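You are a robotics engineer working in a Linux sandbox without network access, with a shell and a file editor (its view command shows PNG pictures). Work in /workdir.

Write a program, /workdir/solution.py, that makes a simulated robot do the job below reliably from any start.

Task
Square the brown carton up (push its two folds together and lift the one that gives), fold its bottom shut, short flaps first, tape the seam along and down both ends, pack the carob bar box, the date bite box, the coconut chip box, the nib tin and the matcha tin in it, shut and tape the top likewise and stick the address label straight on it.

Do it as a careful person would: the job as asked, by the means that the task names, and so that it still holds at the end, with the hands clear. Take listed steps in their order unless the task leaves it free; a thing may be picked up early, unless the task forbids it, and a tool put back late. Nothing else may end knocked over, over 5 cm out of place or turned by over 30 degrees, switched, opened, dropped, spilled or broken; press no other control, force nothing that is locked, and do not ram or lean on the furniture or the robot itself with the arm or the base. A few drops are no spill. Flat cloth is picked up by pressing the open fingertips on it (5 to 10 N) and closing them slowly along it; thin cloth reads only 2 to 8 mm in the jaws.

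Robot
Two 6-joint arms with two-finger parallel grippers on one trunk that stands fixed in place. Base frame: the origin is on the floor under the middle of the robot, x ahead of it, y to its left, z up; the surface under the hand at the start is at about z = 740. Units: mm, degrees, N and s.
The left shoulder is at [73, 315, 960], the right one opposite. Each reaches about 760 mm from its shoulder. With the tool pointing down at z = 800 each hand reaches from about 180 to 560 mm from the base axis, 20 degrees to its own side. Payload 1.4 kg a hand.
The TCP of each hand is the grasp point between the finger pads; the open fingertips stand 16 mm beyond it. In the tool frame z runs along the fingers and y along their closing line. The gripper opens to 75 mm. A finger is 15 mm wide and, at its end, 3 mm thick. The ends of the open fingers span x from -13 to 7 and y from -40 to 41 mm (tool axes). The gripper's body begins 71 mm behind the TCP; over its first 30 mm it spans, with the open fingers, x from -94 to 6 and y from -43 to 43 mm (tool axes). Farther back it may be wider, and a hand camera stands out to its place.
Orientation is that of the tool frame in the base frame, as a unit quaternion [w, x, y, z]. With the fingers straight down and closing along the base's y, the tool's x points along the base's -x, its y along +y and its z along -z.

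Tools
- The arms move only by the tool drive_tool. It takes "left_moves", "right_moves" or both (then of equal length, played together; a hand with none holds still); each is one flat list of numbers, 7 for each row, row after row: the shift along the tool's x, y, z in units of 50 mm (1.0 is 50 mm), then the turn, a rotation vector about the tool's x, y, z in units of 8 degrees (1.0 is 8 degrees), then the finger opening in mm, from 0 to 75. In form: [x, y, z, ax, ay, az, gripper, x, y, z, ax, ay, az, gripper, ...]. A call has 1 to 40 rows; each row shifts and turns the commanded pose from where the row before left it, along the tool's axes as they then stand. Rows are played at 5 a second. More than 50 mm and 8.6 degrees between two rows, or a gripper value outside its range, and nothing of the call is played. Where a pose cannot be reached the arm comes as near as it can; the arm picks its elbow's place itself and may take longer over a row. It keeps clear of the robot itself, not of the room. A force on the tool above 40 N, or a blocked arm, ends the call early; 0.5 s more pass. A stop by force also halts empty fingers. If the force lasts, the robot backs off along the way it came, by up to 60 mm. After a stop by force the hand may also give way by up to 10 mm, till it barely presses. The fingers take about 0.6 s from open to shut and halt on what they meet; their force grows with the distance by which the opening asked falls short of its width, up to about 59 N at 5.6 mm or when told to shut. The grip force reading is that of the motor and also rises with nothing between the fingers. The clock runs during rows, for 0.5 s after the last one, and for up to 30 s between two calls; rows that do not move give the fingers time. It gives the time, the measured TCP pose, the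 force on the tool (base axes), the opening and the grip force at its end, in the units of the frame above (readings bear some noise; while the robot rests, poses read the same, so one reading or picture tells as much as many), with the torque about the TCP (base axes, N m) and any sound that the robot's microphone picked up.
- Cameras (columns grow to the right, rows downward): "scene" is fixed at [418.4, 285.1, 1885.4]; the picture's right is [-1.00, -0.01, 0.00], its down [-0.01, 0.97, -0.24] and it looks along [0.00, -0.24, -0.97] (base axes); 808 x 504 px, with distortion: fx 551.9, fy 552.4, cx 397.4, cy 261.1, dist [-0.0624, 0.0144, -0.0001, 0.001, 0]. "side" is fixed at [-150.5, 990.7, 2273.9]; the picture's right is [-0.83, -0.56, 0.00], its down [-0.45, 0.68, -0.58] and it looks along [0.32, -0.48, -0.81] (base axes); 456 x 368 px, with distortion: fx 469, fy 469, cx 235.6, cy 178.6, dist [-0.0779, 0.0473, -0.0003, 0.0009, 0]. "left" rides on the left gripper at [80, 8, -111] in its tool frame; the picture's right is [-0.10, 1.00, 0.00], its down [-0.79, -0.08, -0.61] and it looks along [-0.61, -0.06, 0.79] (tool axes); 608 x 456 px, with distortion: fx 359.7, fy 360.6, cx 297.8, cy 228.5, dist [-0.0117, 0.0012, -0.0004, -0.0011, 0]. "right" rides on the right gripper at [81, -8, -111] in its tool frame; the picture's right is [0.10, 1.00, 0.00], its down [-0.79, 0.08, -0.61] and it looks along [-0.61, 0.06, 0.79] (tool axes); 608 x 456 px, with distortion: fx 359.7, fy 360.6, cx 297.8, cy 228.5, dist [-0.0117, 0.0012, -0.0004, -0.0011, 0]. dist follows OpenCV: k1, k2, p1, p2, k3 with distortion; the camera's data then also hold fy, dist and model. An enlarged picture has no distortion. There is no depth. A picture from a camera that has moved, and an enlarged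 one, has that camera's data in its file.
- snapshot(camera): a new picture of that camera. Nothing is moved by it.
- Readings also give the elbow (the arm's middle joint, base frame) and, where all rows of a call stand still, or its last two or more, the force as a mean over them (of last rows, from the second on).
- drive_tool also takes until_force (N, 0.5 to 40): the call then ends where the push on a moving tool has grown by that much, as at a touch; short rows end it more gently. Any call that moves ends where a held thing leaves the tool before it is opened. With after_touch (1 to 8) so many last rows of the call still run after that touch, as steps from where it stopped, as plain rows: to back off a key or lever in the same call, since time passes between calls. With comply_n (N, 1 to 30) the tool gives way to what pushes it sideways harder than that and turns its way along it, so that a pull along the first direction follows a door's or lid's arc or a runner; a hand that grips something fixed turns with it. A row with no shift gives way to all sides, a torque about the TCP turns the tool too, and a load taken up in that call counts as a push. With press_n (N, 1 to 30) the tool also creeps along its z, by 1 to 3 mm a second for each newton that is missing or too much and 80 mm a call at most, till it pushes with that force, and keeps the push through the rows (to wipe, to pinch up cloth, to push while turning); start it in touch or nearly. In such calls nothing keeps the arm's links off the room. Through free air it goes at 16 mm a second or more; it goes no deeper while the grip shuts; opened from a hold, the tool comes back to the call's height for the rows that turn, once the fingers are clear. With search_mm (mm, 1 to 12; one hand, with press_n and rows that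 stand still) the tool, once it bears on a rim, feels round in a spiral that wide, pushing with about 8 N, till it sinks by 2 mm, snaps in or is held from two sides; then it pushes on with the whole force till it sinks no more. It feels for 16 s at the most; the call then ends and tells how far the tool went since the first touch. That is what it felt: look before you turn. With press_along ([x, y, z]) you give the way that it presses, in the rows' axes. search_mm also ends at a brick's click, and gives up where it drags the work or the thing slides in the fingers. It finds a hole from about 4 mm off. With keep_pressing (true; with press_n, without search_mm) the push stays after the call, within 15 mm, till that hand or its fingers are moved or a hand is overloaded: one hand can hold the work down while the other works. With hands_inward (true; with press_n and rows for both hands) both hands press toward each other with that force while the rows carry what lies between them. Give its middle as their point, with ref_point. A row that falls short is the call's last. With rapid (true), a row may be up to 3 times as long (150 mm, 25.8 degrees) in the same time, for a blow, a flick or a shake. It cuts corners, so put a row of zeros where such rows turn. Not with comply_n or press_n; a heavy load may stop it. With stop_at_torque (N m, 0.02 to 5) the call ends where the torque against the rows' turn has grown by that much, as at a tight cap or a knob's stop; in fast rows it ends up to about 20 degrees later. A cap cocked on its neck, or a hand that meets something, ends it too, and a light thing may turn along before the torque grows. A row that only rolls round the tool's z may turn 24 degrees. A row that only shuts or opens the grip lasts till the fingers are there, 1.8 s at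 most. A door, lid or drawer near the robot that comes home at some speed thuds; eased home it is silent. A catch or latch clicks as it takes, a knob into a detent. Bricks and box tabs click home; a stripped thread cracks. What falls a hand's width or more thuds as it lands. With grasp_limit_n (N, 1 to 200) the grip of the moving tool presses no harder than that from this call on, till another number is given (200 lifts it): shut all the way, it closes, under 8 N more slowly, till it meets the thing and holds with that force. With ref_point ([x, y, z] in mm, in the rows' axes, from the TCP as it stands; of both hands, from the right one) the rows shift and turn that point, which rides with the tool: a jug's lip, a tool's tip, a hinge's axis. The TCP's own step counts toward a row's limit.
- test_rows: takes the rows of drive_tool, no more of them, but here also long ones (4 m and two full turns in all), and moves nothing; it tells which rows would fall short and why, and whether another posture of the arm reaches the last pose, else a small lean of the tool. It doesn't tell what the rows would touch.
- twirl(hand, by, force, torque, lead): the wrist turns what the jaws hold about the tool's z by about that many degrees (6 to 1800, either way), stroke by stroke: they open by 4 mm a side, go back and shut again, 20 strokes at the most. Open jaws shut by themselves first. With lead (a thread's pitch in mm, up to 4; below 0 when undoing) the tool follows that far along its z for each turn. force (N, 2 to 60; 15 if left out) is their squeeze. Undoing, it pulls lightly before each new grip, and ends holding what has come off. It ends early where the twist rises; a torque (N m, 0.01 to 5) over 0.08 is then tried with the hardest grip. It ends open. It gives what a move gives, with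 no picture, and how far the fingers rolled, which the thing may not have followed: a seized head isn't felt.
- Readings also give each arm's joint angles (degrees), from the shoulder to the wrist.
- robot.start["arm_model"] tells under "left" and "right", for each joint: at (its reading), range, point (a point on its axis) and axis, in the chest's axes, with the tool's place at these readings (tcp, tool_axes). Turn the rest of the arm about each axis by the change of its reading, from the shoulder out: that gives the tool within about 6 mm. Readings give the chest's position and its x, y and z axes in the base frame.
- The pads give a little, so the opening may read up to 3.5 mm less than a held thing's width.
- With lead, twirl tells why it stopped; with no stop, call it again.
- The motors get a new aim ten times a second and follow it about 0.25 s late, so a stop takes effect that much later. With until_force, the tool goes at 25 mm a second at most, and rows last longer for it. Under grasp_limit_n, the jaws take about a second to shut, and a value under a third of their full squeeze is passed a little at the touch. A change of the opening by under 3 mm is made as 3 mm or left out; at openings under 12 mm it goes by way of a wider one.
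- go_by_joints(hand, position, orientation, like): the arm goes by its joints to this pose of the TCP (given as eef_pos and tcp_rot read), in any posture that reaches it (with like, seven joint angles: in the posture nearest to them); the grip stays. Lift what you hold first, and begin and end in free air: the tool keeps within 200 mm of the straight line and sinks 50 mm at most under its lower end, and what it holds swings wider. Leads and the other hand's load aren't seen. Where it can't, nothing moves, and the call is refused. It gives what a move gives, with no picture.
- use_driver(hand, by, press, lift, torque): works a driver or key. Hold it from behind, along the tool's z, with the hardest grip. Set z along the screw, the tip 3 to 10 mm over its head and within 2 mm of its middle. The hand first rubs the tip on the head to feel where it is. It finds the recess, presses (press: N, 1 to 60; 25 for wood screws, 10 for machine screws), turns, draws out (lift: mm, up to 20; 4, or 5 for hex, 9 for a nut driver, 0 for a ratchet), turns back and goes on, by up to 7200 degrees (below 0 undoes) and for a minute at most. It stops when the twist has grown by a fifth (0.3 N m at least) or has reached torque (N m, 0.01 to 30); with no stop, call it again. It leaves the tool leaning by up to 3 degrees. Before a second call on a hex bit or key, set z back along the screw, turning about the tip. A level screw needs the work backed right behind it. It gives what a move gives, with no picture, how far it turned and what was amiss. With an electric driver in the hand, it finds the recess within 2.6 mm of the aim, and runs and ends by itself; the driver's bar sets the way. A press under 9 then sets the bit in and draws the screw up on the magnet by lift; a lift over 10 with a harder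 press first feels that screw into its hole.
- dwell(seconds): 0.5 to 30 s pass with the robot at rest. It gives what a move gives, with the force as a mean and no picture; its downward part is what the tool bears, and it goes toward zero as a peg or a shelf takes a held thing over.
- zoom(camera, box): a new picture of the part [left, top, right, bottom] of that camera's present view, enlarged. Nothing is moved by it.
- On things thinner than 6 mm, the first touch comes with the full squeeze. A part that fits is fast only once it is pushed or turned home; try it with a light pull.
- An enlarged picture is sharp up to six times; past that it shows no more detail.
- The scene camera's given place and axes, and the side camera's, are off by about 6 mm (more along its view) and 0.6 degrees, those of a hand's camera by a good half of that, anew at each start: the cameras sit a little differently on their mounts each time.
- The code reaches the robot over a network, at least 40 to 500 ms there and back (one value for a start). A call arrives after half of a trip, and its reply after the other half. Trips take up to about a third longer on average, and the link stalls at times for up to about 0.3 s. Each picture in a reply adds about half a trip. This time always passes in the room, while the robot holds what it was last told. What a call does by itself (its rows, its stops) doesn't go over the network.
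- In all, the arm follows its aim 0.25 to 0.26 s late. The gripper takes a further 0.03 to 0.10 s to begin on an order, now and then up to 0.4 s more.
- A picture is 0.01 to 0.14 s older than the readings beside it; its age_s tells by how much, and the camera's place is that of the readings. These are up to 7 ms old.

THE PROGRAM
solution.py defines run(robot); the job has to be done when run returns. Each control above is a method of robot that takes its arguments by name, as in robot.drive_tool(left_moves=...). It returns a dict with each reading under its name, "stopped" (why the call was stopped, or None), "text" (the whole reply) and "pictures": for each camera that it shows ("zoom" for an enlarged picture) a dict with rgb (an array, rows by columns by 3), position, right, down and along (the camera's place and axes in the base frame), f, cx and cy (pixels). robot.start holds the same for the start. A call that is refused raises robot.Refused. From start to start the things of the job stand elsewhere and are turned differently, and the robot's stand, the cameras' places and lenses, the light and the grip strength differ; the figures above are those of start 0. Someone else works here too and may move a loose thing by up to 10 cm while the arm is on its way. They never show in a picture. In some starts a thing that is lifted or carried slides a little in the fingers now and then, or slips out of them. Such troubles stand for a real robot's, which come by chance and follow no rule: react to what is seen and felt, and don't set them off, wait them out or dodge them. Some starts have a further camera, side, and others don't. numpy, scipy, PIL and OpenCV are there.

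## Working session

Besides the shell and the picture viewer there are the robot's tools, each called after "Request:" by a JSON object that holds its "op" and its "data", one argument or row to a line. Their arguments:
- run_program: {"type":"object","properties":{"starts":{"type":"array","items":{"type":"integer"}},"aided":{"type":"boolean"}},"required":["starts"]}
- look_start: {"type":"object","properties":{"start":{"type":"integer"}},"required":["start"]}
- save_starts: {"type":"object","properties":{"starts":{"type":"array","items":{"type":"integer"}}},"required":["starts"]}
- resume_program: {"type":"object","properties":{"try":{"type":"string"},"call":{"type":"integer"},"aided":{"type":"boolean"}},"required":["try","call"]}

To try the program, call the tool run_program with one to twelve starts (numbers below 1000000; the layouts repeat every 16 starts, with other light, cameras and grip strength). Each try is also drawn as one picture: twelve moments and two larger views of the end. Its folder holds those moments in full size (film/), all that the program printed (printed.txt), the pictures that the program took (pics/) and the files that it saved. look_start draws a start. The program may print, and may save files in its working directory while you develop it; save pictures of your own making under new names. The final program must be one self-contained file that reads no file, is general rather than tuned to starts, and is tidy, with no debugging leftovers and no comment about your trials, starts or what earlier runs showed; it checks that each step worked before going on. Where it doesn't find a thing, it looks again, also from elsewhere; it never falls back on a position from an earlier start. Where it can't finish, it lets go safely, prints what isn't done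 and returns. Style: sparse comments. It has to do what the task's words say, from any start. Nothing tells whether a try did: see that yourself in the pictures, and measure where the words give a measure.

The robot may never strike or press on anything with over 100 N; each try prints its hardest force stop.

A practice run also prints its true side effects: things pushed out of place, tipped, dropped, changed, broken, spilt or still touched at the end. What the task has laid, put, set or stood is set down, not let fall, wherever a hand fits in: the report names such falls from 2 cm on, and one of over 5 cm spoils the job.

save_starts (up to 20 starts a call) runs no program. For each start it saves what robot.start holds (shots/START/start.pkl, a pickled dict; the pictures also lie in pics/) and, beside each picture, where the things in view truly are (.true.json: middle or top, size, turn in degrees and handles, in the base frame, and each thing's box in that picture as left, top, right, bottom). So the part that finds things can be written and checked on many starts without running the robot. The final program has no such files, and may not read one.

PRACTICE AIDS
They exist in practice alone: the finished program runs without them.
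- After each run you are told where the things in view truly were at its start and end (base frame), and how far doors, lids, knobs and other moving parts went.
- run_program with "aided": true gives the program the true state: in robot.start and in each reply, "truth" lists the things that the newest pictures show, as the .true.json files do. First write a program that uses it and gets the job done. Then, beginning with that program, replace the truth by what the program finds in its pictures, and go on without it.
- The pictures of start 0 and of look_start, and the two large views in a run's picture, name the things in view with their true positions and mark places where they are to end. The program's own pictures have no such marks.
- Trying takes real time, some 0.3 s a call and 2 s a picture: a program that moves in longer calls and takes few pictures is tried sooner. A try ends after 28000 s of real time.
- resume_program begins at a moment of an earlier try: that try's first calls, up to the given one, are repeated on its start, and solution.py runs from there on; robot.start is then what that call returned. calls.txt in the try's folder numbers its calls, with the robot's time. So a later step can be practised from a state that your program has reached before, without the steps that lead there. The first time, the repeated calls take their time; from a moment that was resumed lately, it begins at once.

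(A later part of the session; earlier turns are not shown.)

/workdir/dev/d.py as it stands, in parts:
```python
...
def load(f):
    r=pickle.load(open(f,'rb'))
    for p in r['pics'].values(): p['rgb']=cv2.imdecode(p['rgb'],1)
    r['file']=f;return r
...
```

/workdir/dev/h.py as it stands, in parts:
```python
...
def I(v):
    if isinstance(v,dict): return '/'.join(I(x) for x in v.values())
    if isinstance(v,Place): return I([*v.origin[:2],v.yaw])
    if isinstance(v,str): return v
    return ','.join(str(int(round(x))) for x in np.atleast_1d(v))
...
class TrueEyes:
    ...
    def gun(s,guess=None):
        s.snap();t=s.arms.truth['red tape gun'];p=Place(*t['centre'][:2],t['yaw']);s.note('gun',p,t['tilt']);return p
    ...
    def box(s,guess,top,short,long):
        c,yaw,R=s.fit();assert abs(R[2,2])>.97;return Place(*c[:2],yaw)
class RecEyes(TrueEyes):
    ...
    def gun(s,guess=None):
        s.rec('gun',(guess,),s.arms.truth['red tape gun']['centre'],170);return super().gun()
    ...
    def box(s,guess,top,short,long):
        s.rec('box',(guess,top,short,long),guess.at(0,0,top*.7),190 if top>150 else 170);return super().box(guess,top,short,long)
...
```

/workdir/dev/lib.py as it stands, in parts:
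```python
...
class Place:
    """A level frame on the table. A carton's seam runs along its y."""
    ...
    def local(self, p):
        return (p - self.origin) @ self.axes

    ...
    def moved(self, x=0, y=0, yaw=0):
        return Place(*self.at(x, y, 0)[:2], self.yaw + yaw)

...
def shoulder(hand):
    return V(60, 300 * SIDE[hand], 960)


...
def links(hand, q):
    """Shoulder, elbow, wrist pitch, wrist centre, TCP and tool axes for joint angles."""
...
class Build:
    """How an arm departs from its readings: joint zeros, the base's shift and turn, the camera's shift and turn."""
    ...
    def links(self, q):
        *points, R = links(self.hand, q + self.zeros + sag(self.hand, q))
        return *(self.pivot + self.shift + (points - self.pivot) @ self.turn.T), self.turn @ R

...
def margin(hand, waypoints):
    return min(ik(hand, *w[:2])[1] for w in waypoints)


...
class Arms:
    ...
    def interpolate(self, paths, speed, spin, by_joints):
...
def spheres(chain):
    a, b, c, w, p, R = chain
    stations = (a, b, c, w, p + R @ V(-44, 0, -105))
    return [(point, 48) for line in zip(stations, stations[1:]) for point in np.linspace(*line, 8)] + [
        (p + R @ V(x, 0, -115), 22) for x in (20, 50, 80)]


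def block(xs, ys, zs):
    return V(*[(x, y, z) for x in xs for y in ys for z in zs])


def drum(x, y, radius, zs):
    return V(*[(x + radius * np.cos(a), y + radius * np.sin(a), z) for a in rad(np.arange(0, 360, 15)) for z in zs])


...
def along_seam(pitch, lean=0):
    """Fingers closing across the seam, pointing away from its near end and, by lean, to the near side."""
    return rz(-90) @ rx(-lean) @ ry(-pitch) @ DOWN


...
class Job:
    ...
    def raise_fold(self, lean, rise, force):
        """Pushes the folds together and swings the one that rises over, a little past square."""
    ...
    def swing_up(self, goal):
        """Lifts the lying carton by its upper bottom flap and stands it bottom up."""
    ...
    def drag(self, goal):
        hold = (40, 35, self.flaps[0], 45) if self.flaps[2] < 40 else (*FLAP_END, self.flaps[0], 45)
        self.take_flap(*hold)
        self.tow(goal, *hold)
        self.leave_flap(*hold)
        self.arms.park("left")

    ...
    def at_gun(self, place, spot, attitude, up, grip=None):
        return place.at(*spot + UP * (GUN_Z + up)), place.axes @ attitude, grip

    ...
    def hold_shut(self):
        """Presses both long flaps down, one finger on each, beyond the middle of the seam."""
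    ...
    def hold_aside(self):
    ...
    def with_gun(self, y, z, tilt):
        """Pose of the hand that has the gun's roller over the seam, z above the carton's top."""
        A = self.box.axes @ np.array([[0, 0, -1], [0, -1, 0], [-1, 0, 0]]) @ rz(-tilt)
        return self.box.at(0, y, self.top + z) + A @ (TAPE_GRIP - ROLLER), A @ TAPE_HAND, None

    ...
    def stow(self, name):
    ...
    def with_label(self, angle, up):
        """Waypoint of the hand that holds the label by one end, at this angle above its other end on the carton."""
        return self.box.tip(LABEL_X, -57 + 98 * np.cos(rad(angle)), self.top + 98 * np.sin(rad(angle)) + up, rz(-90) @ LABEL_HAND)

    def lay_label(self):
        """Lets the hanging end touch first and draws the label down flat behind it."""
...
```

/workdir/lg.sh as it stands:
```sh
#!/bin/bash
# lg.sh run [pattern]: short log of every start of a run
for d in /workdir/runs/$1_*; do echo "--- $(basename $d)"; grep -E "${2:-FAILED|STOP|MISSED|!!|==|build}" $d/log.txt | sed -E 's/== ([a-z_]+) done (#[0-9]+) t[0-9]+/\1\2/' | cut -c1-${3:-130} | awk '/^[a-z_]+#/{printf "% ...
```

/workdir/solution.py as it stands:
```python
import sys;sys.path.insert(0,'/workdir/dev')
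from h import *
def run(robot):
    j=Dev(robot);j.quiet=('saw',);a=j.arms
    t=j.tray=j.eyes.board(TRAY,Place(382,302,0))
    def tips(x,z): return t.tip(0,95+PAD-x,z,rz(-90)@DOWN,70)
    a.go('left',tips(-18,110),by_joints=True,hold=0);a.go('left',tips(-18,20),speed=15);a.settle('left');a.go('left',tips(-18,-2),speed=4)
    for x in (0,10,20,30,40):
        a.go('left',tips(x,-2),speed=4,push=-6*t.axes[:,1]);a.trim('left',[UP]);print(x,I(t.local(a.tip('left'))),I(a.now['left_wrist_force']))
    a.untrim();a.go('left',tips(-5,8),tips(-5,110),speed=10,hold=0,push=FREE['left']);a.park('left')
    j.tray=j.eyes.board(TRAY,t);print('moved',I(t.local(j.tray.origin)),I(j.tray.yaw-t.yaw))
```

```bash
cd /workdir/dev && sed -n 27,200p h.py; cd ..; ./lg.sh 128_start11 '' 170 | tail -15; ls runs | tail -12; ls runs/128_start14 runs/128_start14/pics | head -60
```

```text
lib.sight_flat=sight_rec
class DevArms(Arms):
    calls=0;job=None
    def __init__(s,robot): DevArms.one=s;super().__init__(robot);s.truth={};s.take(robot.start)
    def take(s,r):
        for t in r.get('truth') or []: s.truth[t['name'].replace('brown carton ','')]=dict(t,seen=s.calls)
    def call(s,control,**kw):
        s.calls+=1;r=super().call(control,**kw);s.take(r)
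        if r.get('stopped'):s.job.note('STOP',r['stopped'][:160])
        for l in r['text'].split('\n'):
            if control=='drive_tool' and not l.startswith(('left_','right_','chest','time_s','left joints','right joints','truth','stop','heard')): s.job.note('##',l[:200])
        return r
    def move(s,left=None,right=None,**kw):
        for h,W in(('left',left),('right',right)):
            W=[(w[0],s.aim[h][1] if w[1] is None else w[1]) for w in W or [] if w[0] is not None]
            if W and margin(h,W)<2: w=min(W,key=lambda w:ik(h,*w)[1]);s.job.note('!! reach',h,I(margin(h,W)),I(w[0]),I(ik(h,*w)[0]))
        s.job.save();super().move(left,right,**kw);s.job.save()
    def dwell(s,t): super().dwell(t);s.job.save()
class TrueEyes:
    def __init__(s,arms): s.arms=arms
    def snap(s,*cams):
        for c in cams or('scene','side'):
            if c in s.arms.robot.start.get('pictures',{c:0}) or c!='side' or s.arms.robot.start['time_s']>0:
                try:s.arms.call('snapshot',camera=c)
                except Trouble:pass
        return {k:t for k,t in s.arms.truth.items() if t['seen']>=s.arms.calls-1}
    def survey(s):
        s.snap();T=s.arms.truth;g=[V(*T[k]['centre']) for k in('carob bar box','coconut chip box')];b=g[0]+(g[1]-g[0])*110/155
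        s.table_front=b[0]-175;s.free_span=(T['red tape gun']['centre'][1]+90,b[1]-80);s.note('span',s.free_span,s.table_front)
    def note(s,*a):s.arms.job.note(*a)
    def flat(s,guess=None):
        t=s.snap()['brown carton'];p=Place(*t['centre'][:2],wrap(t['yaw']+90));s.note('flat',p);return p
    def gun(s,guess=None):
        s.snap();t=s.arms.truth['red tape gun'];p=Place(*t['centre'][:2],t['yaw']);s.note('gun',p,t['tilt']);return p
    def label(s,guess=None):
        s.snap();t=s.arms.truth['address label'];return Place(*t['centre'][:2],t['yaw']+90)
    def good(s,name):
        s.snap('scene','left');t=s.arms.truth[name];p=Place(*t['centre'][:2],wrap(t['yaw']+90,180) if 'box' in name else 88)
        s.note(name,s.arms.job.box.local(V(*t['centre'])),wrap(t['yaw']+90-s.arms.job.box.yaw,180),t.get('tilt',0),'old'*(t['seen']<s.arms.calls-1));return p
    def fit(s,show=True):
        T=s.snap();M={'brown carton':V(-76.5,0,0),'back wall':V(76.5,0,0),'left wall':V(0,111.5,0),'right wall':V(0,-111.5,0)}
        for e,k0 in(('top',1),('bottom',-1)):
            for n,d in(('front',V(-1,0,0)),('back',V(1,0,0)),('left',V(0,1,0)),('right',V(0,-1,0))):
                k=f'{n} {e} flap'
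                if k in T: a=rad(T[k]['now']);M[k]=d*(V(76.5,111.5,0)-36*np.sin(a))+V(0,0,k0*(51+36*np.cos(a)))
        ks=[k for k in M if k in T];A=np.array([M[k] for k in ks]);B=np.array([T[k]['centre'] for k in ks])
        U,S,Vt=np.linalg.svd((B-B.mean(0)).T@(A-A.mean(0)));R=U@Vt;c=B.mean(0)-R@A.mean(0);yaw=heading(R[:,1])-90
        if show:s.note('box',c,wrap(yaw-45,180)+45,'top',R[:,2]*100,' '.join(''.join(w[0] for w in k.split()[:2])+f"{T[k]['now']:.0f}" for k in sorted(ks,key=lambda x:x.split()[1:2]+[x]) if 'now' in T[k] and k not in('back wall',)))
        s.T=T;return c,wrap(yaw-45,180)+45,R
    def tube(s,guess):
        c,yaw,R=s.fit();return Place(*c[:2],yaw),[s.T[k]['now'] for k in('left wall','right wall','back wall') if k in s.T][0]
    def box(s,guess,top,short,long):
        c,yaw,R=s.fit();assert abs(R[2,2])>.97;return Place(*c[:2],yaw)
class RecEyes(TrueEyes):
    """true eyes that keep the pictures"""
    def rec(s,kind,args,P=None,r=0,cam='scene'):
        a=s.arms;pics={cam:a.call('snapshot',camera=cam)['pictures'][cam]};n0=a.calls
        if r:
            c=pics[cam];uv=project(c,P);k=r*c['f']/((np.array(P)-c['position'])@c['along']);H,W=c['rgb'].shape[:2]
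            box=[int(x) for x in(max(0,uv[0]-k*W/H),max(0,uv[1]-k),min(W,uv[0]+k*W/H),min(H,uv[1]+k))]
            try:pics['zoom']=a.call('zoom',camera=cam,box=box)['pictures']['zoom']
            except Trouble:pass
        T={k:t for k,t in a.truth.items() if t['seen']>=n0}
        pics={k:dict(p,rgb=cv2.imencode('.png',p['rgb'])[1]) for k,p in pics.items()}
        pickle.dump(dict(kind=kind,args=args,pics=pics,truth=T,old=dict(a.truth),now={k:v for k,v in a.now.items() if k not in('pictures','truth')}),open(f'look_{n0:04d}_{kind}.pkl','wb'))
        s.last=T;return T
    def snap(s,*cams): return s.last
    def survey(s):
        s.rec('survey',(),V(430,-20,740),330);s.rec('side',(),cam='side') if 'side' in s.arms.robot.start['pictures'] else 0
        s.rec('survey',());super().survey()
    def flat(s,guess=None):
        s.rec('flat',(guess,),guess.at(0,-75,0) if guess else V(430,-70,740),230);return super().flat()
    def gun(s,guess=None):
        s.rec('gun',(guess,),s.arms.truth['red tape gun']['centre'],170);return super().gun()
    def gun_below(s,guess): s.rec('gun_below',(guess,),cam='right')
    def label(s,guess=None):
        if guess:s.rec('label_near',(guess,),cam='right')
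        else:s.rec('label',(),s.arms.truth['address label']['centre'],110)
        return super().label()
    def good(s,name,guess=None):
        if guess:s.rec('good_below',(name,guess),cam='left')
        else:s.rec('good',(name,),s.arms.truth[name]['centre'],130 if 'carob' in name else 0)
        return super().good(name)
    def tube(s,guess):
        s.rec('tube',(guess,),guess.at(0,0,80),200);return super().tube(guess)
    def box(s,guess,top,short,long):
        s.rec('box',(guess,top,short,long),guess.at(0,0,top*.7),190 if top>150 else 170);return super().box(guess,top,short,long)
STEPS='survey square stand fold_flaps tape turn_over pack fold_flaps tape gun_back stick_label'.split()
class Dev(Job):
    quiet=()
    def __init__(s,robot,eyes=Eyes):
        old=lib.Arms,lib.Eyes;lib.Arms,lib.Eyes=DevArms,eyes;super().__init__(robot);lib.Arms,lib.Eyes=old;s.arms.job=s
        if robot.start['time_s']>0:
            key=s.key();best=(1e9,None)
            for f in sorted(glob.glob('/workdir/runs/*/state2.pkl'))[::-1][:60]:
                with open(f,'rb') as fh:
                    try:
                        while 1:
                            k,v=pickle.load(fh);e=np.abs(k-key)[1:].sum()+0.1*abs(k-key)[0]
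                            if e<best[0]-1e-6 or (e<best[0]+1e-6 and best[2]==f): best=(e,v,f)
                    except EOFError: pass
            for o,d in zip((s,s.arms,s.eyes),pickle.loads(best[1])): o.__dict__.update(d)
            d=pickle.load(open(glob.glob('/workdir/rooms/%s.pkl'%s.tag)[0],'rb'));s.eyes.fixed=d[1];s.__dict__["room"]=d[0]
            print('resumed at',s.arms.calls,'err',round(best[0],2));assert best[0]<15
    def lab(s,n):
        a=s.arms;s.view('side',s.box.at(-33,10,130),100,n);s.eyes.snap('scene');t=a.truth['address label']
        s.note(n,s.box.local(V(*t['centre'])),wrap(t['yaw']-s.box.yaw,180),t['tilt'],V(*t['foot_top_z'])-846,'tip',s.box.local(a.tip('right')),a.width('right'))
    off=None
    def saw(s,what,cam,view,found,score,least,guess=None):
        a=s.arms;T={k:t for k,t in a.truth.items() if t['seen']>=a.calls-4};out=[];p=found if isinstance(found,Place) else found[0];t=None
        try:
            if what=='flat carton':
                t=true_flat(T)
                if (s.off is None or a.calls<12) and score>least: s.off=p.origin-t.origin
            elif what=='shut carton': found=(found[0],found[1]*100);t=None
            elif 'carton' in what:
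                e=TrueEyes(a);e.snap=lambda *x:T;c,yaw,R=e.fit(False);t=Place(*c[:2],yaw);end='bottom' if R[2,2]<0 else 'top'
                out=['true',' '.join(k.split()[0][0]+I(T[k]['now']) if k in T else '-' for k in ['left wall']+[f'{n} {end} flap' for n in('back','front','left','right')])]+([I(R[:,2]*100)] if abs(R[2,2])<.99 and what=='carton' else [])
            elif what=='below': t=Place(*(guess.origin-s.off)[:2],guess.yaw)
            elif what=='grey board': k=min((T[n] for n in T if 'board' in n),key=lambda k:np.linalg.norm(k['centre']-p.origin));t=Place(*k['centre'][:2],k['yaw']+90)
            else: k=T['red tape gun' if 'gun' in what else what];t=Place(*k['centre'][:2],k['yaw']+(0 if 'gun' in what else 90))
        except Exception as e: pass
        err=['err',I([*(p.origin-s.off-t.origin)[:2],wrap(p.yaw-t.yaw,180)])] if t and s.off is not None else []
        s.note('saw' if score>least else 'MISSED',what,cam or 'hand',p,*([] if p is found else found[1:]),'%.2f'%score,*err,*out)
        pickle.dump(dict(what=what,cam=cam,found=found,score=score,guess=guess,truth=T,top=s.top,off=s.off,rgb=cv2.imencode('.png',view.rgb)[1],open=np.packbits(view.open>0),
            view={k:getattr(view,k) for k in('position','axes','focal','centre','dist')}),open(f'saw_{a.calls:04d}_{what.split()[-1] if what!="flat carton" else "flat"}.pkl','wb'))
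    def look_round(s):
        import uuid;s.tag=uuid.uuid4().hex;pickle.dump((None,s.eyes.fixed),open('/workdir/rooms/%s.pkl'%s.tag,'wb'));super().look_round()
    def __setattr__(s,k,v):
        s.__dict__[k]=v
        if k=='room' and v is not None: pickle.dump((v,s.eyes.fixed),open('/workdir/rooms/%s.pkl'%s.tag,'wb'))
    def state(s,name,cam=None,r=230,z=150):
        a=s.arms;n=a.calls
        if cam: s.view(cam,s.box.at(0,0,z),r,name)
        for c in s.eyes.fixed:
            if c!=cam: a.call('snapshot',camera=c)
        T={k:t for k,t in a.truth.items() if t['seen']>n};e=TrueEyes(a);e.snap=lambda *x:T;c,yaw,R=e.fit(False);end='bottom' if R[2,2]<0.5 else 'top'
        w=[T[k]['now'] for k in('left wall','right wall') if k in T]+[180-T[k]['now'] for k in('back wall',) if k in T]
        print(name,f'#{n}',I(c+s.off-V(0,0,740)),I(yaw),'up',I(R[:,2]*100),'wall',I(w[:1]),' '.join(k[0]+I(T[k]['now']) if k in T else '-' for k in [f'{n} {end} flap' for n in('back','front','left','right')]))
    def trace(s,every=1,cam=None,**kw):
        a=s.arms;old=a.move;k=[0]
        def move(*x,**y):
            old(*x,**y);k[0]+=1
            if k[0]%every==0: s.state('t%02d'%k[0],cam,**kw)
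        a.move=move
    def key(s): n=s.arms.now;return np.r_[n['time_s'],n['left_eef_pos'],n['right_eef_pos']]
    def save(s):
        v=[{k:x for k,x in o.__dict__.items() if k not in('arms','eyes','robot','now','job','quiet','cams','note','last','room','fixed','move')} for o in(s,s.arms,s.eyes)]
        with open('state2.pkl','ab') as f: pickle.dump((s.key(),pickle.dumps(v)),f)
    def note(s,*a):
        t=' '.join([f'#{s.arms.calls}',*[I(x) for x in a]]);open('log.txt','a').write(t+'\n')
        if a[:2]==('FAILED','END') or (a[0] not in s.quiet and s.quiet!='all'): print(t)
    def do(s,*names):
        for n in names:
            try: n() if callable(n) else getattr(s,n)()
            except Trouble as e:
                import traceback;s.note('FAILED','END',str(e),str([f.name for f in traceback.extract_tb(e.__traceback__)][1:]));return False
            s.save();open('log.txt','a').write(f"== {getattr(n,'__name__',n)} done #{s.arms.calls} t{s.arms.now['time_s']:.0f}\n")
        return True
    def view(s,cam,P,r,name):
        if not hasattr(s,'cams'): s.cams={}
        if cam in SIDE or cam not in s.cams: s.cams[cam]=s.arms.call('snapshot',camera=cam)['pictures'][cam]
        c=p=s.cams[cam]
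        if r:
            uv=project(c,P);k=max(15,r*c['f']/((np.array(P)-c['position'])@c['along']));H,W=c['rgb'].shape[:2];uv=np.clip(uv,20,[W-20,H-20])
            p=s.arms.call('zoom',camera=cam,box=[int(x) for x in(max(0,uv[0]-k),max(0,uv[1]-k),min(W,uv[0]+k),min(H,uv[1]+k))])['pictures']['zoom']
        Image.fromarray(p['rgb']).save(name+'.png');pickle.dump((p,dict(s.arms.truth),{k:v for k,v in s.arms.now.items() if k not in('pictures','truth')}),open(name+'.pkl','wb'))
    def test(s,hand,w):
        a=s.arms;p,R=links(hand,a.build[hand].joints(*w[:2]))[4:];p0,R0=a.sent[hand]
        t=a.call('test_rows',**{hand+'_moves':np.r_[R0.T@(p-p0)/50,rotvec(R0.T@R)/8,w[2] or 70].tolist()})['text']
        return t
    def ends(s):
        """turns the finished carton so that the hands' cameras see both ends"""
        a=s.arms;s.view('scene',s.box.at(0,0,100),150,'end');b=s.box;g=Place(400,-20,10)
--- 128_start11_*
132_start39
132_start40
132_start42
132_start45
132_start47
133_start45
134_start11
136_start11
137_start32
138_start32
139_start33
140_start33
runs/128_start14:
calls.txt
end.pkl
end.png
film
film.png
log.txt
pics
printed.txt
saw_0004_flat.pkl
saw_0005_flat.pkl
saw_0011_flat.pkl
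saw_0015_flat.pkl
saw_0019_flat.pkl
solution.py
state2.pkl

runs/128_start14/pics:
000_left.json
000_left.png
000_right.json
000_right.png
000_scene.json
000_scene.png
000_side.json
000_side.png
004_zoom.json
004_zoom.png
005_zoom.json
005_zoom.png
007_zoom.json
007_zoom.png
008_zoom.json
008_zoom.png
012_zoom.json
012_zoom.png
017_zoom.json
017_zoom.png
022_zoom.json
022_zoom.png
023_scene.json
023_scene.png
024_zoom.json
024_zoom.pnggrep: /workdir/runs/128_start11_*/log.txt: No such file or directory
```

```bash
cd /workdir/dev && cat > k1.py <<'E'
from d import *
import json
F=Place(0,0,-44)
GP=np.vstack([block((-152,-90,-23),(-28,-7),(-15,15)),drum(37,8.5,56,(-27,27)),drum(141.5,-50.5,14,(-27,27)),block((152,),(-10,30),(-27,27))])
HP=np.vstack([block((-13,7),(-15,15),(16,)),block((-94,6),(-43,43),(-71,-101)),block((65,100),(-28,12),(-128,-95))])
def boxd(P,lo,hi):
    d=np.maximum(lo-P,P-hi);return np.linalg.norm(np.maximum(d,0),axis=1)+np.minimum(d.max(1),0)
L={11:dict(u=612,v=(-225,195),lab=Place(206,-633,-44),wall=-595),14:dict(u=640,v=(-265,155),lab=Place(230,-723,-44),wall=-650)}
def clear(P,r,l):
    l=L[l];Q=F.local(P);a=np.arctan2(148,260)
    S=np.c_[(Q[:,0]-l['u'])*np.cos(a)-Q[:,2]*np.sin(a),Q[:,1],(Q[:,0]-l['u'])*np.sin(a)+Q[:,2]*np.cos(a)]
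    return V((boxd(S,V(0,l['v'][0],-50),V(100,l['v'][1],300))-r).min(),(boxd(P,V(-86,-440,808),V(163,440,858))-r).min(),
      (boxd(l['lab'].local(P),V(-57,-60,0),V(100,60,78))-r).min(),(Q[:,1]-l['wall']-r).min())
def body(h,p,R,gun=None):
    ch=links(h,ik(h,p,R)[0]);c,r=zip(*spheres(ch)[8:]);P=[V(*c),p+HP@R.T];r=[V(*r)-5,np.zeros(len(HP))]
    if gun is not None: G=R@gun[1].T;P.append(p+(GP-gun[0])@G.T);r.append(np.zeros(len(GP)))
    return np.vstack(P),np.concatenate(r)
def joint_path(h,a,b,n=14):
    qa,qb=ik(h,*a[:2])[0],ik(h,*b[:2])[0]
    return [links(h,(1-k)*qa+k*qb+V(0,-min(1,7*k,7*(1-k))*min(6,np.linalg.norm(a[0]-b[0])/40),0,0,0,0))[4:] for k in np.linspace(0,1,n)]
def job(box,top):
    j=Job.__new__(Job);j.box,j.top=box,top;return j
def sep(A,B): return (np.linalg.norm(A[0][:,None]-B[0],axis=2)-A[1][:,None]-B[1]).min()
TG=(TAPE_GRIP,TAPE_HAND)
def tape(box,l,p1=25,p2=20,lean=22):
    out=[]
    for top in(TALL,SHORT):
        j=job(box,top)
        W=[j.with_gun(*w)[:2] for w in[(-150,30,10),(-145,-45,10),(-122,-67,10),(-115,0,10),(-95,12,10),(-60,12,6),(-25,12,0),(-5,12,-10),(20,12,-22),(45,12,-35),(75,12,-50),(105,12,-57),(128,-20,-57),(128,-62,-57),(130,-62,-36),(158,-30,-25)]]
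        B=[body('right',*w,TG) for w in W]
        h1=box.tip(0,57,top,along_seam(p1))[:2];h0=box.tip(0,57,top+95,along_seam(p1))[:2];h2=box.tip(57,15,top,along_seam(p2,lean))[:2]
        out.append('R %3.0f L %3.0f %3.0f %3.0f clr %s arm-arm %3.0f %3.0f'%(margin('right',W),ik('left',*h0)[1],ik('left',*h1)[1],ik('left',*h2)[1],I(np.min([clear(*b,l) for b in B],0)[:2]),min(sep(b,body('left',*h1)) for b in B[:7]),min(sep(b,body('left',*h2)) for b in B[7:])))
    print(I(box),p1,p2,lean,' | '.join(out))
if __name__=='__main__':
    for b in[(445,-20,60),(445,-70,60),(445,-95,60),(430,-95,60),(430,-95,52),(430,-95,66),(430,-140,60),(415,-140,52)]:
        tape(Place(*b),11)
    for a in[(35,25,28),(35,30,22),(30,20,35)]: tape(Place(435,-95,58),11,*a)
    for s in(11,14):
        for f in glob.glob(f'/workdir/runs/128_start{s}/saw*pkl')[:9]:
            T=pickle.load(open(f,'rb'))['truth']
            for k in T:
                if any(w in k for w in('gun','address','board','feeder')): print(s,k,T[k]['centre'],T[k]['yaw'],T[k]['size'])
E
python k1.py | sort -u -s -k1,4
```

```text
11 address label [206.0, -633.0, 815.0] -133.0 [76.0, 114.0, 0.0]
11 label feeder [225.0, -651.0, 777.0] -133.0 [120.0, 118.0, 75.0]
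11 red tape gun [-7.0, -503.0, 777.0] -34.0 [307.0, 125.0, 58.0]
11 tape gun board [-2.0, -499.0, 744.0] -134.0 [170.0, 330.0, 8.0]
14 address label [230.0, -723.0, 815.0] -146.0 [76.0, 114.0, 0.0]
14 red tape gun [-30.0, -591.0, 777.0] -17.0 [307.0, 125.0, 58.0]
415,-140,52 25 20 22 R  17 L  -7  26   2 clr 47,73 arm-arm  40  16 | R   3 L  19  44  18 clr 11,4 arm-arm  40  16
430,-140,60 25 20 22 R   7 L -15  17   8 clr 50,75 arm-arm  40  16 | R  -8 L  10  35  24 clr 28,11 arm-arm  40  16
430,-95,52 25 20 22 R  27 L   7  39   9 clr 73,75 arm-arm  40  16 | R   9 L  34  54  26 clr 43,13 arm-arm  40  16
430,-95,60 25 20 22 R  16 L   5  37  22 clr 92,75 arm-arm  40  16 | R   0 L  32  52  40 clr 63,11 arm-arm  40  16
430,-95,66 25 20 22 R   5 L   1  35  32 clr 92,76 arm-arm  40  16 | R  -7 L  28  50  49 clr 56,13 arm-arm  40  16
435,-95,58 30 20 35 R  19 L  17  46  22 clr 86,77 arm-arm  50  18 | R   2 L  41  61  37 clr 62,15 arm-arm  50  18
435,-95,58 35 25 28 R  19 L  31  55  34 clr 86,77 arm-arm  59  17 | R   2 L  50  70  51 clr 62,15 arm-arm  59  17
435,-95,58 35 30 22 R  19 L  31  55  47 clr 86,77 arm-arm  59  15 | R   2 L  50  70  64 clr 62,15 arm-arm  59  15
445,-20,60 25 20 22 R  18 L  21  43  33 clr 136,81 arm-arm  40  16 | R  11 L  39  59  48 clr 100,19 arm-arm  40  16
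445,-70,60 25 20 22 R  16 L  10  39  22 clr 105,81 arm-arm  40  16 | R   4 L  34  54  39 clr 68,19 arm-arm  40  16
445,-95,60 25 20 22 R  13 L  -1  33  15 clr 89,81 arm-arm  40  16 | R   0 L  26  51  31 clr 53,19 arm-arm  40  16
```

```bash
cd /workdir/dev && cat > k2.py <<'E'
from k1 import *
box=Place(432,-90,54)
for l,g in((11,Place(-7,-503,-34)),(14,Place(-30,-591,-17))):
    j=job(box,TALL);print('layout',l)
    for turn in range(0,75,10):
        pl=Place(*(g.at(*ROLL)-rz(g.yaw+turn)@ROLL)[:2],g.yaw+turn)
        out=[]
        for spot,A in((TAPE_GRIP,TAPE_HAND),(TURN_GRIP,ry(-18)@DOWN),(TURN_GRIP,ry(-6)@DOWN)):
            w=j.at_gun(pl,spot,A,0)[:2];w2=j.at_gun(pl,spot,A,140)[:2];q,m=ik('right',*w)
            out.append('q %s m %3.0f %3.0f clr %s'%(I(q[[0,5]]),m,ik('right',*w2)[1],I(clear(*body('right',*w),l)[1:])))
        w2=j.at_gun(pl,TAPE_GRIP,TAPE_HAND,140);tr=[]
        for top in(TALL,SHORT):
            j.top=top
            for e in(j.with_gun(-150,30,10),j.with_gun(0,85,-10)):
                tr.append(I(np.min([clear(*body('right',*w,TG),l) for w in joint_path('right',w2,e)],0)))
        print(I(pl),' | '.join(out),'||',' '.join(tr[2:]))
    lab=L[l]['lab'] if l==11 else Place(230,-723,-56)
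    for roll in(0,):
        for x,z in((-130,170),(-85,92),(-42,77),(-42,140),(-80,215)):
            w=lab.tip(x,0,z,LABEL_HAND)[:2];q,m=ik('right',*w);print('label',x,z,I(q),I(m),I(clear(*body('right',*w),l)))
E
python k2.py
```

```text
layout 11
-7,-503,-34 q -137,77 m  11  11 clr -13,156,143 | q -125,-91 m  23  23 clr -3,178,151 | q -116,-82 m  30  26 clr 5,155,155 || 7,38,78,87 109,38,78,118
-9,-509,-24 q -134,69 m  14  14 clr 9,150,115 | q -123,-100 m  18  18 clr 14,167,116 | q -115,-91 m  27  26 clr 19,144,123 || 1,38,75,78 102,38,75,103
-10,-516,-14 q -131,62 m  17  17 clr 32,145,91 | q -121,-108 m  10  10 clr 32,155,85 | q -114,-100 m  18  18 clr 35,132,95 || -5,38,70,66 95,38,70,89
-9,-523,-4 q -128,56 m  20  20 clr 54,140,71 | q -119,-116 m   2   2 clr 52,143,58 | q -112,-108 m  10  10 clr 53,121,72 || -11,38,63,59 89,38,66,71
-7,-529,6 q -124,49 m  24  22 clr 68,137,57 | q -117,-124 m  -6  -6 clr 64,132,37 | q -110,-116 m   2   2 clr 60,111,54 || -17,38,58,55 84,37,63,57
-5,-535,16 q -120,43 m  28  20 clr 79,135,48 | q -114,-131 m -13 -13 clr 68,121,22 | q -108,-124 m  -6  -6 clr 61,103,41 || -22,38,53,48 79,26,62,48
-1,-541,26 q -117,37 m  31  18 clr 78,133,43 | q -111,-138 m -20 -20 clr 72,112,14 | q -106,-132 m -14 -14 clr 63,96,35 || -26,33,49,43 75,20,61,43
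3,-545,36 q -113,31 m  35  17 clr 77,125,40 | q -108,-145 m -27 -27 clr 77,104,13 | q -104,-140 m -22 -22 clr 65,93,35 || -30,24,44,40 72,16,61,40
label -130 170 -109,-50,172,18,36,-134 -16 230,53,112,183
label -85 92 -91,20,183,-77,50,-116 -8 158,-11,35,183
label -42 77 -80,32,176,-86,59,-108 -1 120,2,-8,183
label -42 140 -80,-11,174,-41,59,-108 1 146,38,49,183
label -80 215 -89,-47,164,8,51,-114 4 210,98,127,183
layout 14
-30,-591,-17 q -126,71 m  22  22 clr 103,186,83 | q -118,-102 m  16  16 clr 104,202,79 | q -112,-95 m  23  23 clr 107,180,89 || 9,103,80,78 107,103,93,83
-30,-598,-7 q -124,63 m  24  20 clr 127,181,62 | q -116,-110 m   8   8 clr 124,190,51 | q -111,-104 m  14  14 clr 124,169,64 || 1,103,73,62 99,103,94,62
-29,-604,3 q -121,55 m  27  17 clr 141,176,46 | q -115,-119 m  -1  -1 clr 139,178,28 | q -109,-112 m   6   6 clr 137,158,44 || -6,103,67,46 92,99,95,46
-26,-610,13 q -118,48 m  30  14 clr 153,173,36 | q -113,-127 m  -9  -9 clr 143,167,11 | q -108,-121 m  -3  -3 clr 138,148,30 || -12,103,62,36 89,91,97,36
-23,-616,23 q -115,41 m  33  11 clr 152,170,31 | q -110,-135 m -17 -17 clr 147,156,1 | q -106,-129 m -11 -11 clr 139,140,22 || -17,95,58,31 82,86,95,31
-19,-621,33 q -112,34 m  34   8 clr 151,169,26 | q -108,-142 m -24 -24 clr 152,147,-2 | q -105,-138 m -20 -20 clr 141,134,20 || -22,80,54,26 76,80,94,26
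-13,-625,43 q -109,28 m  31   5 clr 150,157,27 | q -106,-150 m -32 -32 clr 157,139,2 | q -103,-146 m -28 -28 clr 143,130,24 || -27,68,51,27 71,68,93,27
-8,-628,53 q -106,21 m  29   3 clr 150,139,32 | q -103,-157 m -39 -39 clr 161,134,8 | q -101,-154 m -36 -36 clr 146,130,30 || -32,58,49,32 67,58,92,32
label -130 170 -75,-24,171,-29,73,-99 4 176,70,108,237
label -85 92 -71,24,167,-73,77,-97 8 111,33,30,227
label -42 77 -68,31,157,-71,79,-96 17 86,37,-12,219
label -42 140 -68,10,156,-49,79,-96 19 106,92,49,219
label -80 215 -70,-19,156,-19,77,-97 19 161,131,126,226
```

```bash
cd /workdir && for d in runs/132_start* runs/128_start* runs/126_start*; do grep -m1 " folds " $d/log.txt | cut -d' ' -f3; done | tr '\n' ' '; echo; for d in runs/13[4-9]* runs/140*; do echo "== $d"; sed -n '3,40p' $d/solution.py | head -24; tail -n 8 $d/printed.txt | cut -c1-150; done | head -150
```

```text
3,2 2,5 3,3 1,1 2,2 1,1 0,1 0,1 -1,1 3,1 -2,2 4,3 2,3 3,1 2,3 1,1 -1,1 
== runs/134_start11
== runs/136_start11
def run(robot):
    j=Dev(robot)
    def test():
        j.find_tray();j.calibrate('right')
        j.haul('right',j.tray,j.tray.moved(x=120,y=12,yaw=2),V(-110,0,BOARD),rz(90)@ry(-30)@DOWN,64,12)
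        j.tray=j.eyes.board(TRAY,j.tray.moved(x=60),90);j.view('scene',j.tray.at(0,0,0),330,'end')
    j.do('look_round',test)
#18 saw grey board scene 433,-42,-44 0.82 err 433,464,0
#40 build right 10 1,0,2,-8,-2,-2,-17,-12,7,0,-1,0,6,-1,-4,0,0,0
#40 build right 10 1,0,2,-8,-2,-2,-18,-12,6,0,-1,0,6,-1,-4,0,0,0
#42 saw flat carton scene 267,-243,-66 0.79 err 0,0,1
#49 haul -73,9,9 3,-6,0 -9,4,9
#50 haul -32,12,8 2,-6,0 -11,2,13
#51 haul 8,13,8 2,-5,0 -12,3,13
#57 saw grey board scene 434,-43,-44 0.72 err -5,-5,0
== runs/137_start32
def run(robot):
    j=Dev(robot);j.quiet=('saw',);a=j.arms
    j.tray=j.eyes.board(TRAY,Place(434,313,0))
    for i,(f,A,o) in enumerate(((6,ry(-20)@DOWN,50),(14,ry(-20)@DOWN,50),(24,ry(-20)@DOWN,50),(14,ry(-45)@DOWN,50),(14,rx(25)@ry(-10)@DOWN,40))):
        t=j.tray;d=-30 if i%2==0 else 30
        j.attempt(j.haul,'left',t,t.moved(y=d),V(0,0,BOARD),A,o,f)
        j.tray=j.eyes.board(TRAY,t);print('force',f,'asked',d,'moved',I(t.local(j.tray.origin)),I(j.tray.yaw-t.yaw))
#439 haul 3,22,13 -3,7,-5 -5,-11,14
force 14 asked 30 moved 0,0,0 0
#452 haul -2,-15,10 2,-14,-3 -6,19,27
force 24 asked -30 moved 0,0,0 0
#465 haul 14,69,15 -13,-37,-6 -1,-2,10
force 14 asked 30 moved 0,0,0 0
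#478 haul -4,-10,20 4,-18,-12 -3,12,16
force 14 asked -30 moved 0,0,0 0
== runs/138_start32
def run(robot):
    j=Dev(robot);j.quiet=('saw',);a=j.arms
    t=j.tray=j.eyes.board(TRAY,Place(434,313,0))
    def tips(x,z): return t.tip(x-150-PAD,0,z,DOWN,70)
    a.go('left',tips(-18,110),by_joints=True,hold=0);a.go('left',tips(-18,20),speed=15);a.settle('left');a.go('left',tips(-18,-2),speed=4)
    for x in (0,10,20,30,40):
        a.go('left',tips(x,-2),speed=4,push=6*t.axes[:,0]);a.trim('left',[UP]);print(x,I(t.local(a.tip('left'))),I(a.now['left_wrist_force']))
    a.untrim();a.go('left',tips(10,8),tips(10,110),speed=10,hold=0,push=FREE['left']);a.park('left')
    j.tray=j.eyes.board(TRAY,t);print('moved',I(t.local(j.tray.origin)),I(j.tray.yaw-t.yaw))
                     ^^^^^^^^^^^^^^^^^^^^^^^^^^^^^^^^^^^^^^^^^
  File "/workdir/dev/lib.py", line 985, in seek
    view = self.look(camera, around, size + r) if camera else self.from_hand(around)
           ~~~~~~~~~^^^^^^^^^^^^^^^^^^^^^^^^^^
  File "/workdir/dev/lib.py", line 955, in look
    whole = self.fixed[camera]
            ~~~~~~~~~~^^^^^^^^
KeyError: 'scene'
== runs/139_start33
def run(robot):
    j=Dev(robot);j.quiet=('saw',);a=j.arms
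    t=j.tray=j.eyes.board(TRAY,Place(382,302,0))
    def tips(x,z): return t.tip(x-150-PAD,0,z,DOWN,70)
    a.go('left',tips(-18,110),by_joints=True,hold=0);a.go('left',tips(-18,20),speed=15);a.settle('left');a.go('left',tips(-18,-2),speed=4)
    for x in (0,10,20,30,40):
        a.go('left',tips(x,-2),speed=4,push=6*t.axes[:,0]);a.trim('left',[UP]);print(x,I(t.local(a.tip('left'))),I(a.now['left_wrist_force']))
    a.untrim();a.go('left',tips(10,8),tips(10,110),speed=10,hold=0,push=FREE['left']);a.park('left')
    j.tray=j.eyes.board(TRAY,t);print('moved',I(t.local(j.tray.origin)),I(j.tray.yaw-t.yaw))
#456 ## left hand out of reach, approached as far as the arm can: row 35 (row 35: the arm would meet the robot's body; short by 3.0 mm and 0.0 degrees
10 -118,1,17 -1,1,0
20 -98,0,10 -5,3,13
#459 ## left hand out of reach, approached as far as the arm can: row 1 (row 1: the arm would meet the robot's body; short by 21.0 mm and 4.0 degrees)
30 -98,1,9 -3,1,14
40 -98,1,9 -3,2,12
#463 ## left hand out of reach, approached as far as the arm can: row 2 (row 2: the arm would meet the robot's body; short by 10.0 mm and 1.0 degrees)
moved 0,0,0 -1
== runs/140_start33
def run(robot):
    j=Dev(robot);j.quiet=('saw',);a=j.arms
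    t=j.tray=j.eyes.board(TRAY,Place(382,302,0))
    def tips(x,z): return t.tip(0,95+PAD-x,z,rz(-90)@DOWN,70)
    a.go('left',tips(-18,110),by_joints=True,hold=0);a.go('left',tips(-18,20),speed=15);a.settle('left');a.go('left',tips(-18,-2),speed=4)
    for x in (0,10,20,30,40):
        a.go('left',tips(x,-2),speed=4,push=-6*t.axes[:,1]);a.trim('left',[UP]);print(x,I(t.local(a.tip('left'))),I(a.now['left_wrist_force']))
    a.untrim();a.go('left',tips(-5,8),tips(-5,110),speed=10,hold=0,push=FREE['left']);a.park('left')
    j.tray=j.eyes.board(TRAY,t);print('moved',I(t.local(j.tray.origin)),I(j.tray.yaw-t.yaw))
resumed at 434 err 0.0
0 3,104,2 2,6,3
10 3,91,2 4,6,2
20 3,84,3 4,7,2
30 4,72,3 4,6,4
40 3,61,4 3,7,4
moved 4,-40,0 1sed: can't read runs/134_start11/solution.py: No such file or directory
tail: cannot open 'runs/134_start11/printed.txt' for reading: No such file or directory
```

```bash
cd /workdir/dev && cat > k3.py <<'E'
from k1 import *
import inspect
class Mock(Arms):
    def __init__(s):
        s.build={h:Build(h) for h in SIDE};s.rest={h:(shoulder(h)+rz(30*k)@V(235,0,60),rz(30*k)@ry(-15)@DOWN) for h,k in SIDE.items()}
        s.aim=dict(s.rest);s.grip={h:0 for h in SIDE};s.offset={h:np.zeros(6) for h in SIDE};s.log=[];s.sounds=[];s.now={h+'_wrist_force':0 for h in SIDE};s.w=3
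    def pose(s,h): return s.aim[h]
    def width(s,h): return s.w
    def trim(s,*a,**k): pass
    def settle(s,*a,**k): pass
    def dwell(s,t): pass
    def by_joints(s,*a): pass
    def move(s,left=None,right=None,speed=30,spin=6,by_joints=False,**k):
        paths={h:p for h,p in(('left',left),('right',right)) if p}
        if not paths: return
        poses=s.interpolate(paths,40,15,by_joints)
        for st in poses:
            for h in paths:
                q,m=ik(h,*st[h][:2]);s.log.append((h,m,clear(*body(h,*st[h][:2]),s.l),inspect.stack()[2].lineno if 0 else 0))
        s.aim.update({h:poses[-1][h][:2] for h in paths})
def trial(name,box,top,f,l=11,flaps=(0,0,0,0),w=3,tape_at=Place(430,-100,54)):
    j=job(box,top);j.arms=a=Mock();a.l=l;a.w=w;j.flaps=V(*flaps);j.note=lambda *a:0;j.tape_at=tape_at;j.packer='left';j.shut_on=lambda *a:0
    try: f(j)
    except Trouble as e: name+='*'
    return name+' '+' '.join('%s%3.0f'%(h[0],min(x[1] for x in a.log if x[0]==h)) for h in SIDE if any(x[0]==h for x in a.log))+' c'+I(np.min([x[2] for x in a.log],0)[:2])
def rf(j):
    n=[0];j.arms.pose=lambda h:(j.arms.aim[h][0]-V(0,5,0),j.arms.aim[h][1]);j.raise_fold(-12,5,28)
if __name__=='__main__':
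    for b in[(400,-20,0),(358,-125,-10),(345,-125,-10),(330,-125,-10),(345,-145,-10),(345,-125,-16),(345,-145,0),(370,-145,-10)]:
        print(b,trial('raise',Place(*b),0,rf),trial('up',Place(*b),0,lambda j:j.swing_up(Place(330,-112,11))))
    for b in[(388,-8,13),(350,-115,13),(330,-112,13),(305,-109,13),(305,-100,25),(330,-105,25),(330,-100,35)]:
        B=Place(*b)
        print(b,*[trial('short',B,t,Job.fold_short) for t in(TALL,SHORT)],*[trial('crease',B,t,Job.crease_far) for t in(TALL,SHORT)],
          *[trial(n[:3],B,SHORT,lambda j:j.stow(n),w=50) for n in list(GOODS)[::2]+['nib tin']],sep=' | ')
    for b in[(445,-20,60),(430,-95,54),(428,-118,53)]:
        B=Place(*b)
        print(b,*[trial('long',B,t,Job.fold_long,flaps=(30,0,80,80)) for t in(TALL,SHORT)],trial('swing',B,TALL,Job.swing_round),trial('drag',B.moved(y=28),SHORT,lambda j:j.drag(Place(330,-112,13))),
           trial('hold',B,TALL,lambda j:(j.hold_shut(),j.hold_aside())),trial('lay',B,SHORT,lambda j:(j.arms.go('right',j.with_label(44,50),by_joints=True),j.lay_label())),trial('press',B,SHORT,Job.press_label),sep=' | ')
E
python k3.py
```

```text
(400, -20, 0) raise l 17 r 17 c55,105 up l 17 r 16 c229,82
(358, -125, -10) raise l 17 r 17 c57,26 up l 17 r 16 c229,58
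(345, -125, -10) raise l 17 r 17 c65,14 up l 17 r 15 c229,55
(330, -125, -10) raise l 17 r 17 c74,3 up l 17 r 12 c229,54
(345, -145, -10) raise l 17 r 17 c53,14 up l 17 r 15 c229,55
(345, -125, -16) raise l 17 r 17 c91,-7 up l 17 r 10 c229,55
(345, -145, 0) raise l 17 r 17 c14,54 up l 17 r 16 c229,54
(370, -145, -10) raise l 17 r 17 c37,38 up l 17 r 16 c229,64
(388, -8, 13) | short l 17 r -6 c208,171 | short l 17 r 13 c172,157 | crease l 17 r 13 c229,80 | crease l 17 r 13 c229,14 | car l  5 c260,183 | coc l  5 c275,167 | mat l  5 c282,183 | nib l  5 c253,189
(350, -115, 13) | short l 17 r -9 c167,158 | short l 17 r  8 c131,120 | crease l 17 r 16 c229,80 | crease l 17 r 17 c229,14 | car l-25 c207,145 | coc l-25 c230,129 | mat l-25 c233,139 | nib l-25 c202,151
(330, -112, 13) | short l 17 r -8 c181,144 | short l 17 r  9 c145,101 | crease l 17 r 17 c229,80 | crease l 17 r 17 c229,14 | car l-17 c222,125 | coc l-17 c244,110 | mat l-17 c248,126 | nib l-17 c217,131
(305, -109, 13) | short l 17 r -6 c199,124 | short l 17 r 11 c163,78 | crease l 17 r 17 c229,80 | crease l 16 r 17 c229,14 | car l -8 c241,100 | coc l -8 c262,86 | mat l -8 c265,102 | nib l -8 c235,106
(305, -100, 25) | short l 17 r-12 c186,113 | short l 17 r  5 c150,48 | crease l 17 r 10 c229,80 | crease l 15 r 17 c229,14 | car l -3 c250,81 | coc l -3 c265,71 | mat l -3 c272,83 | nib l -3 c242,89
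(330, -105, 25) | short l 17 r-15 c167,123 | short l 17 r  3 c131,67 | crease l 17 r  8 c229,80 | crease l 17 r 17 c229,14 | car l-14 c231,106 | coc l-14 c246,94 | mat l-14 c253,106 | nib l-14 c223,114
(330, -100, 35) | short l 17 r-23 c162,113 | short l 17 r -4 c126,46 | crease l 17 r -0 c229,72 | crease l 17 r 16 c229,14 | car l-11 c238,92 | coc l-11 c250,84 | mat l-11 c260,92 | nib l-11 c229,101
(445, -20, 60) | long l  7 r 17 c229,138 | long l 17 r 17 c199,126 | swing l  9 r 17 c150,76 | drag l 17 c317,137 | hold l 17 c374,155 | lay r  7 c212,66 | press l  1 c240,108
(430, -95, 54) | long l-12 r 17 c222,102 | long l 13 r 17 c186,87 | swing l -5 r 17 c131,52 | drag l 17 c317,139 | hold l  7 c316,151 | lay r 10 c217,59 | press l-25 c197,99
(428, -118, 53) | long l-19 r 17 c213,97 | long l  6 r 17 c177,81 | swing l-10 r 17 c121,48 | drag l 17 c317,140 | hold l -2 c299,151 | lay r 13 c216,58 | press l-35 c185,98
```

```bash
cd /workdir && grep -h '!! reach' runs/132_start*/log.txt runs/128_start*/log.txt | awk '{split($7,q,","); k=(q[3]<34)?"span":"other"; print $4,k,$5,$6,$7}' | sort -k1,2 -k3n | awk '{c[$1" "$2]++; if(c[$1" "$2]<=12) print} END{for(k in c) print k,c[k]}'
```

```text
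left span -4 471,-69,881 42,71,15,74,94,12
left span -4 471,-69,881 42,71,15,74,94,12
left span -2 395,-44,971 46,56,23,89,83,-30
left span -2 395,-44,971 46,56,23,89,83,-30
left span -2 395,-44,971 46,56,23,89,83,-30
left span -2 395,-44,971 46,56,23,89,83,-30
left span -2 395,-44,971 46,56,23,89,83,-30
left span -2 462,-72,881 43,67,24,70,94,12
left span -2 462,-72,881 43,67,24,70,94,12
left span -2 464,-71,881 43,67,23,70,94,12
left span -2 464,-71,881 43,67,23,70,94,12
left span -1 607,303,825 0,73,24,67,90,0
right other -6 418,-152,1036 17,28,56,94,63,-86
right other -5 411,-121,1039 22,28,55,93,63,-80
right other -3 401,-172,1036 15,21,66,91,63,-85
right other -3 405,-162,1036 16,23,64,91,63,-84
right other -3 410,-151,1036 18,25,61,91,63,-83
right other -2 290,21,923 74,54,61,90,150,28
right other -2 397,-173,1036 15,20,68,90,63,-85
right other -2 399,-155,1036 18,22,65,90,63,-84
right other -2 399,-157,1036 17,22,65,90,63,-84
right other -2 400,-144,1036 19,23,64,90,63,-82
right other -2 400,-154,1036 18,22,65,90,63,-83
right other -2 401,-157,1036 17,22,65,90,63,-84
right other 33
left span 25
```

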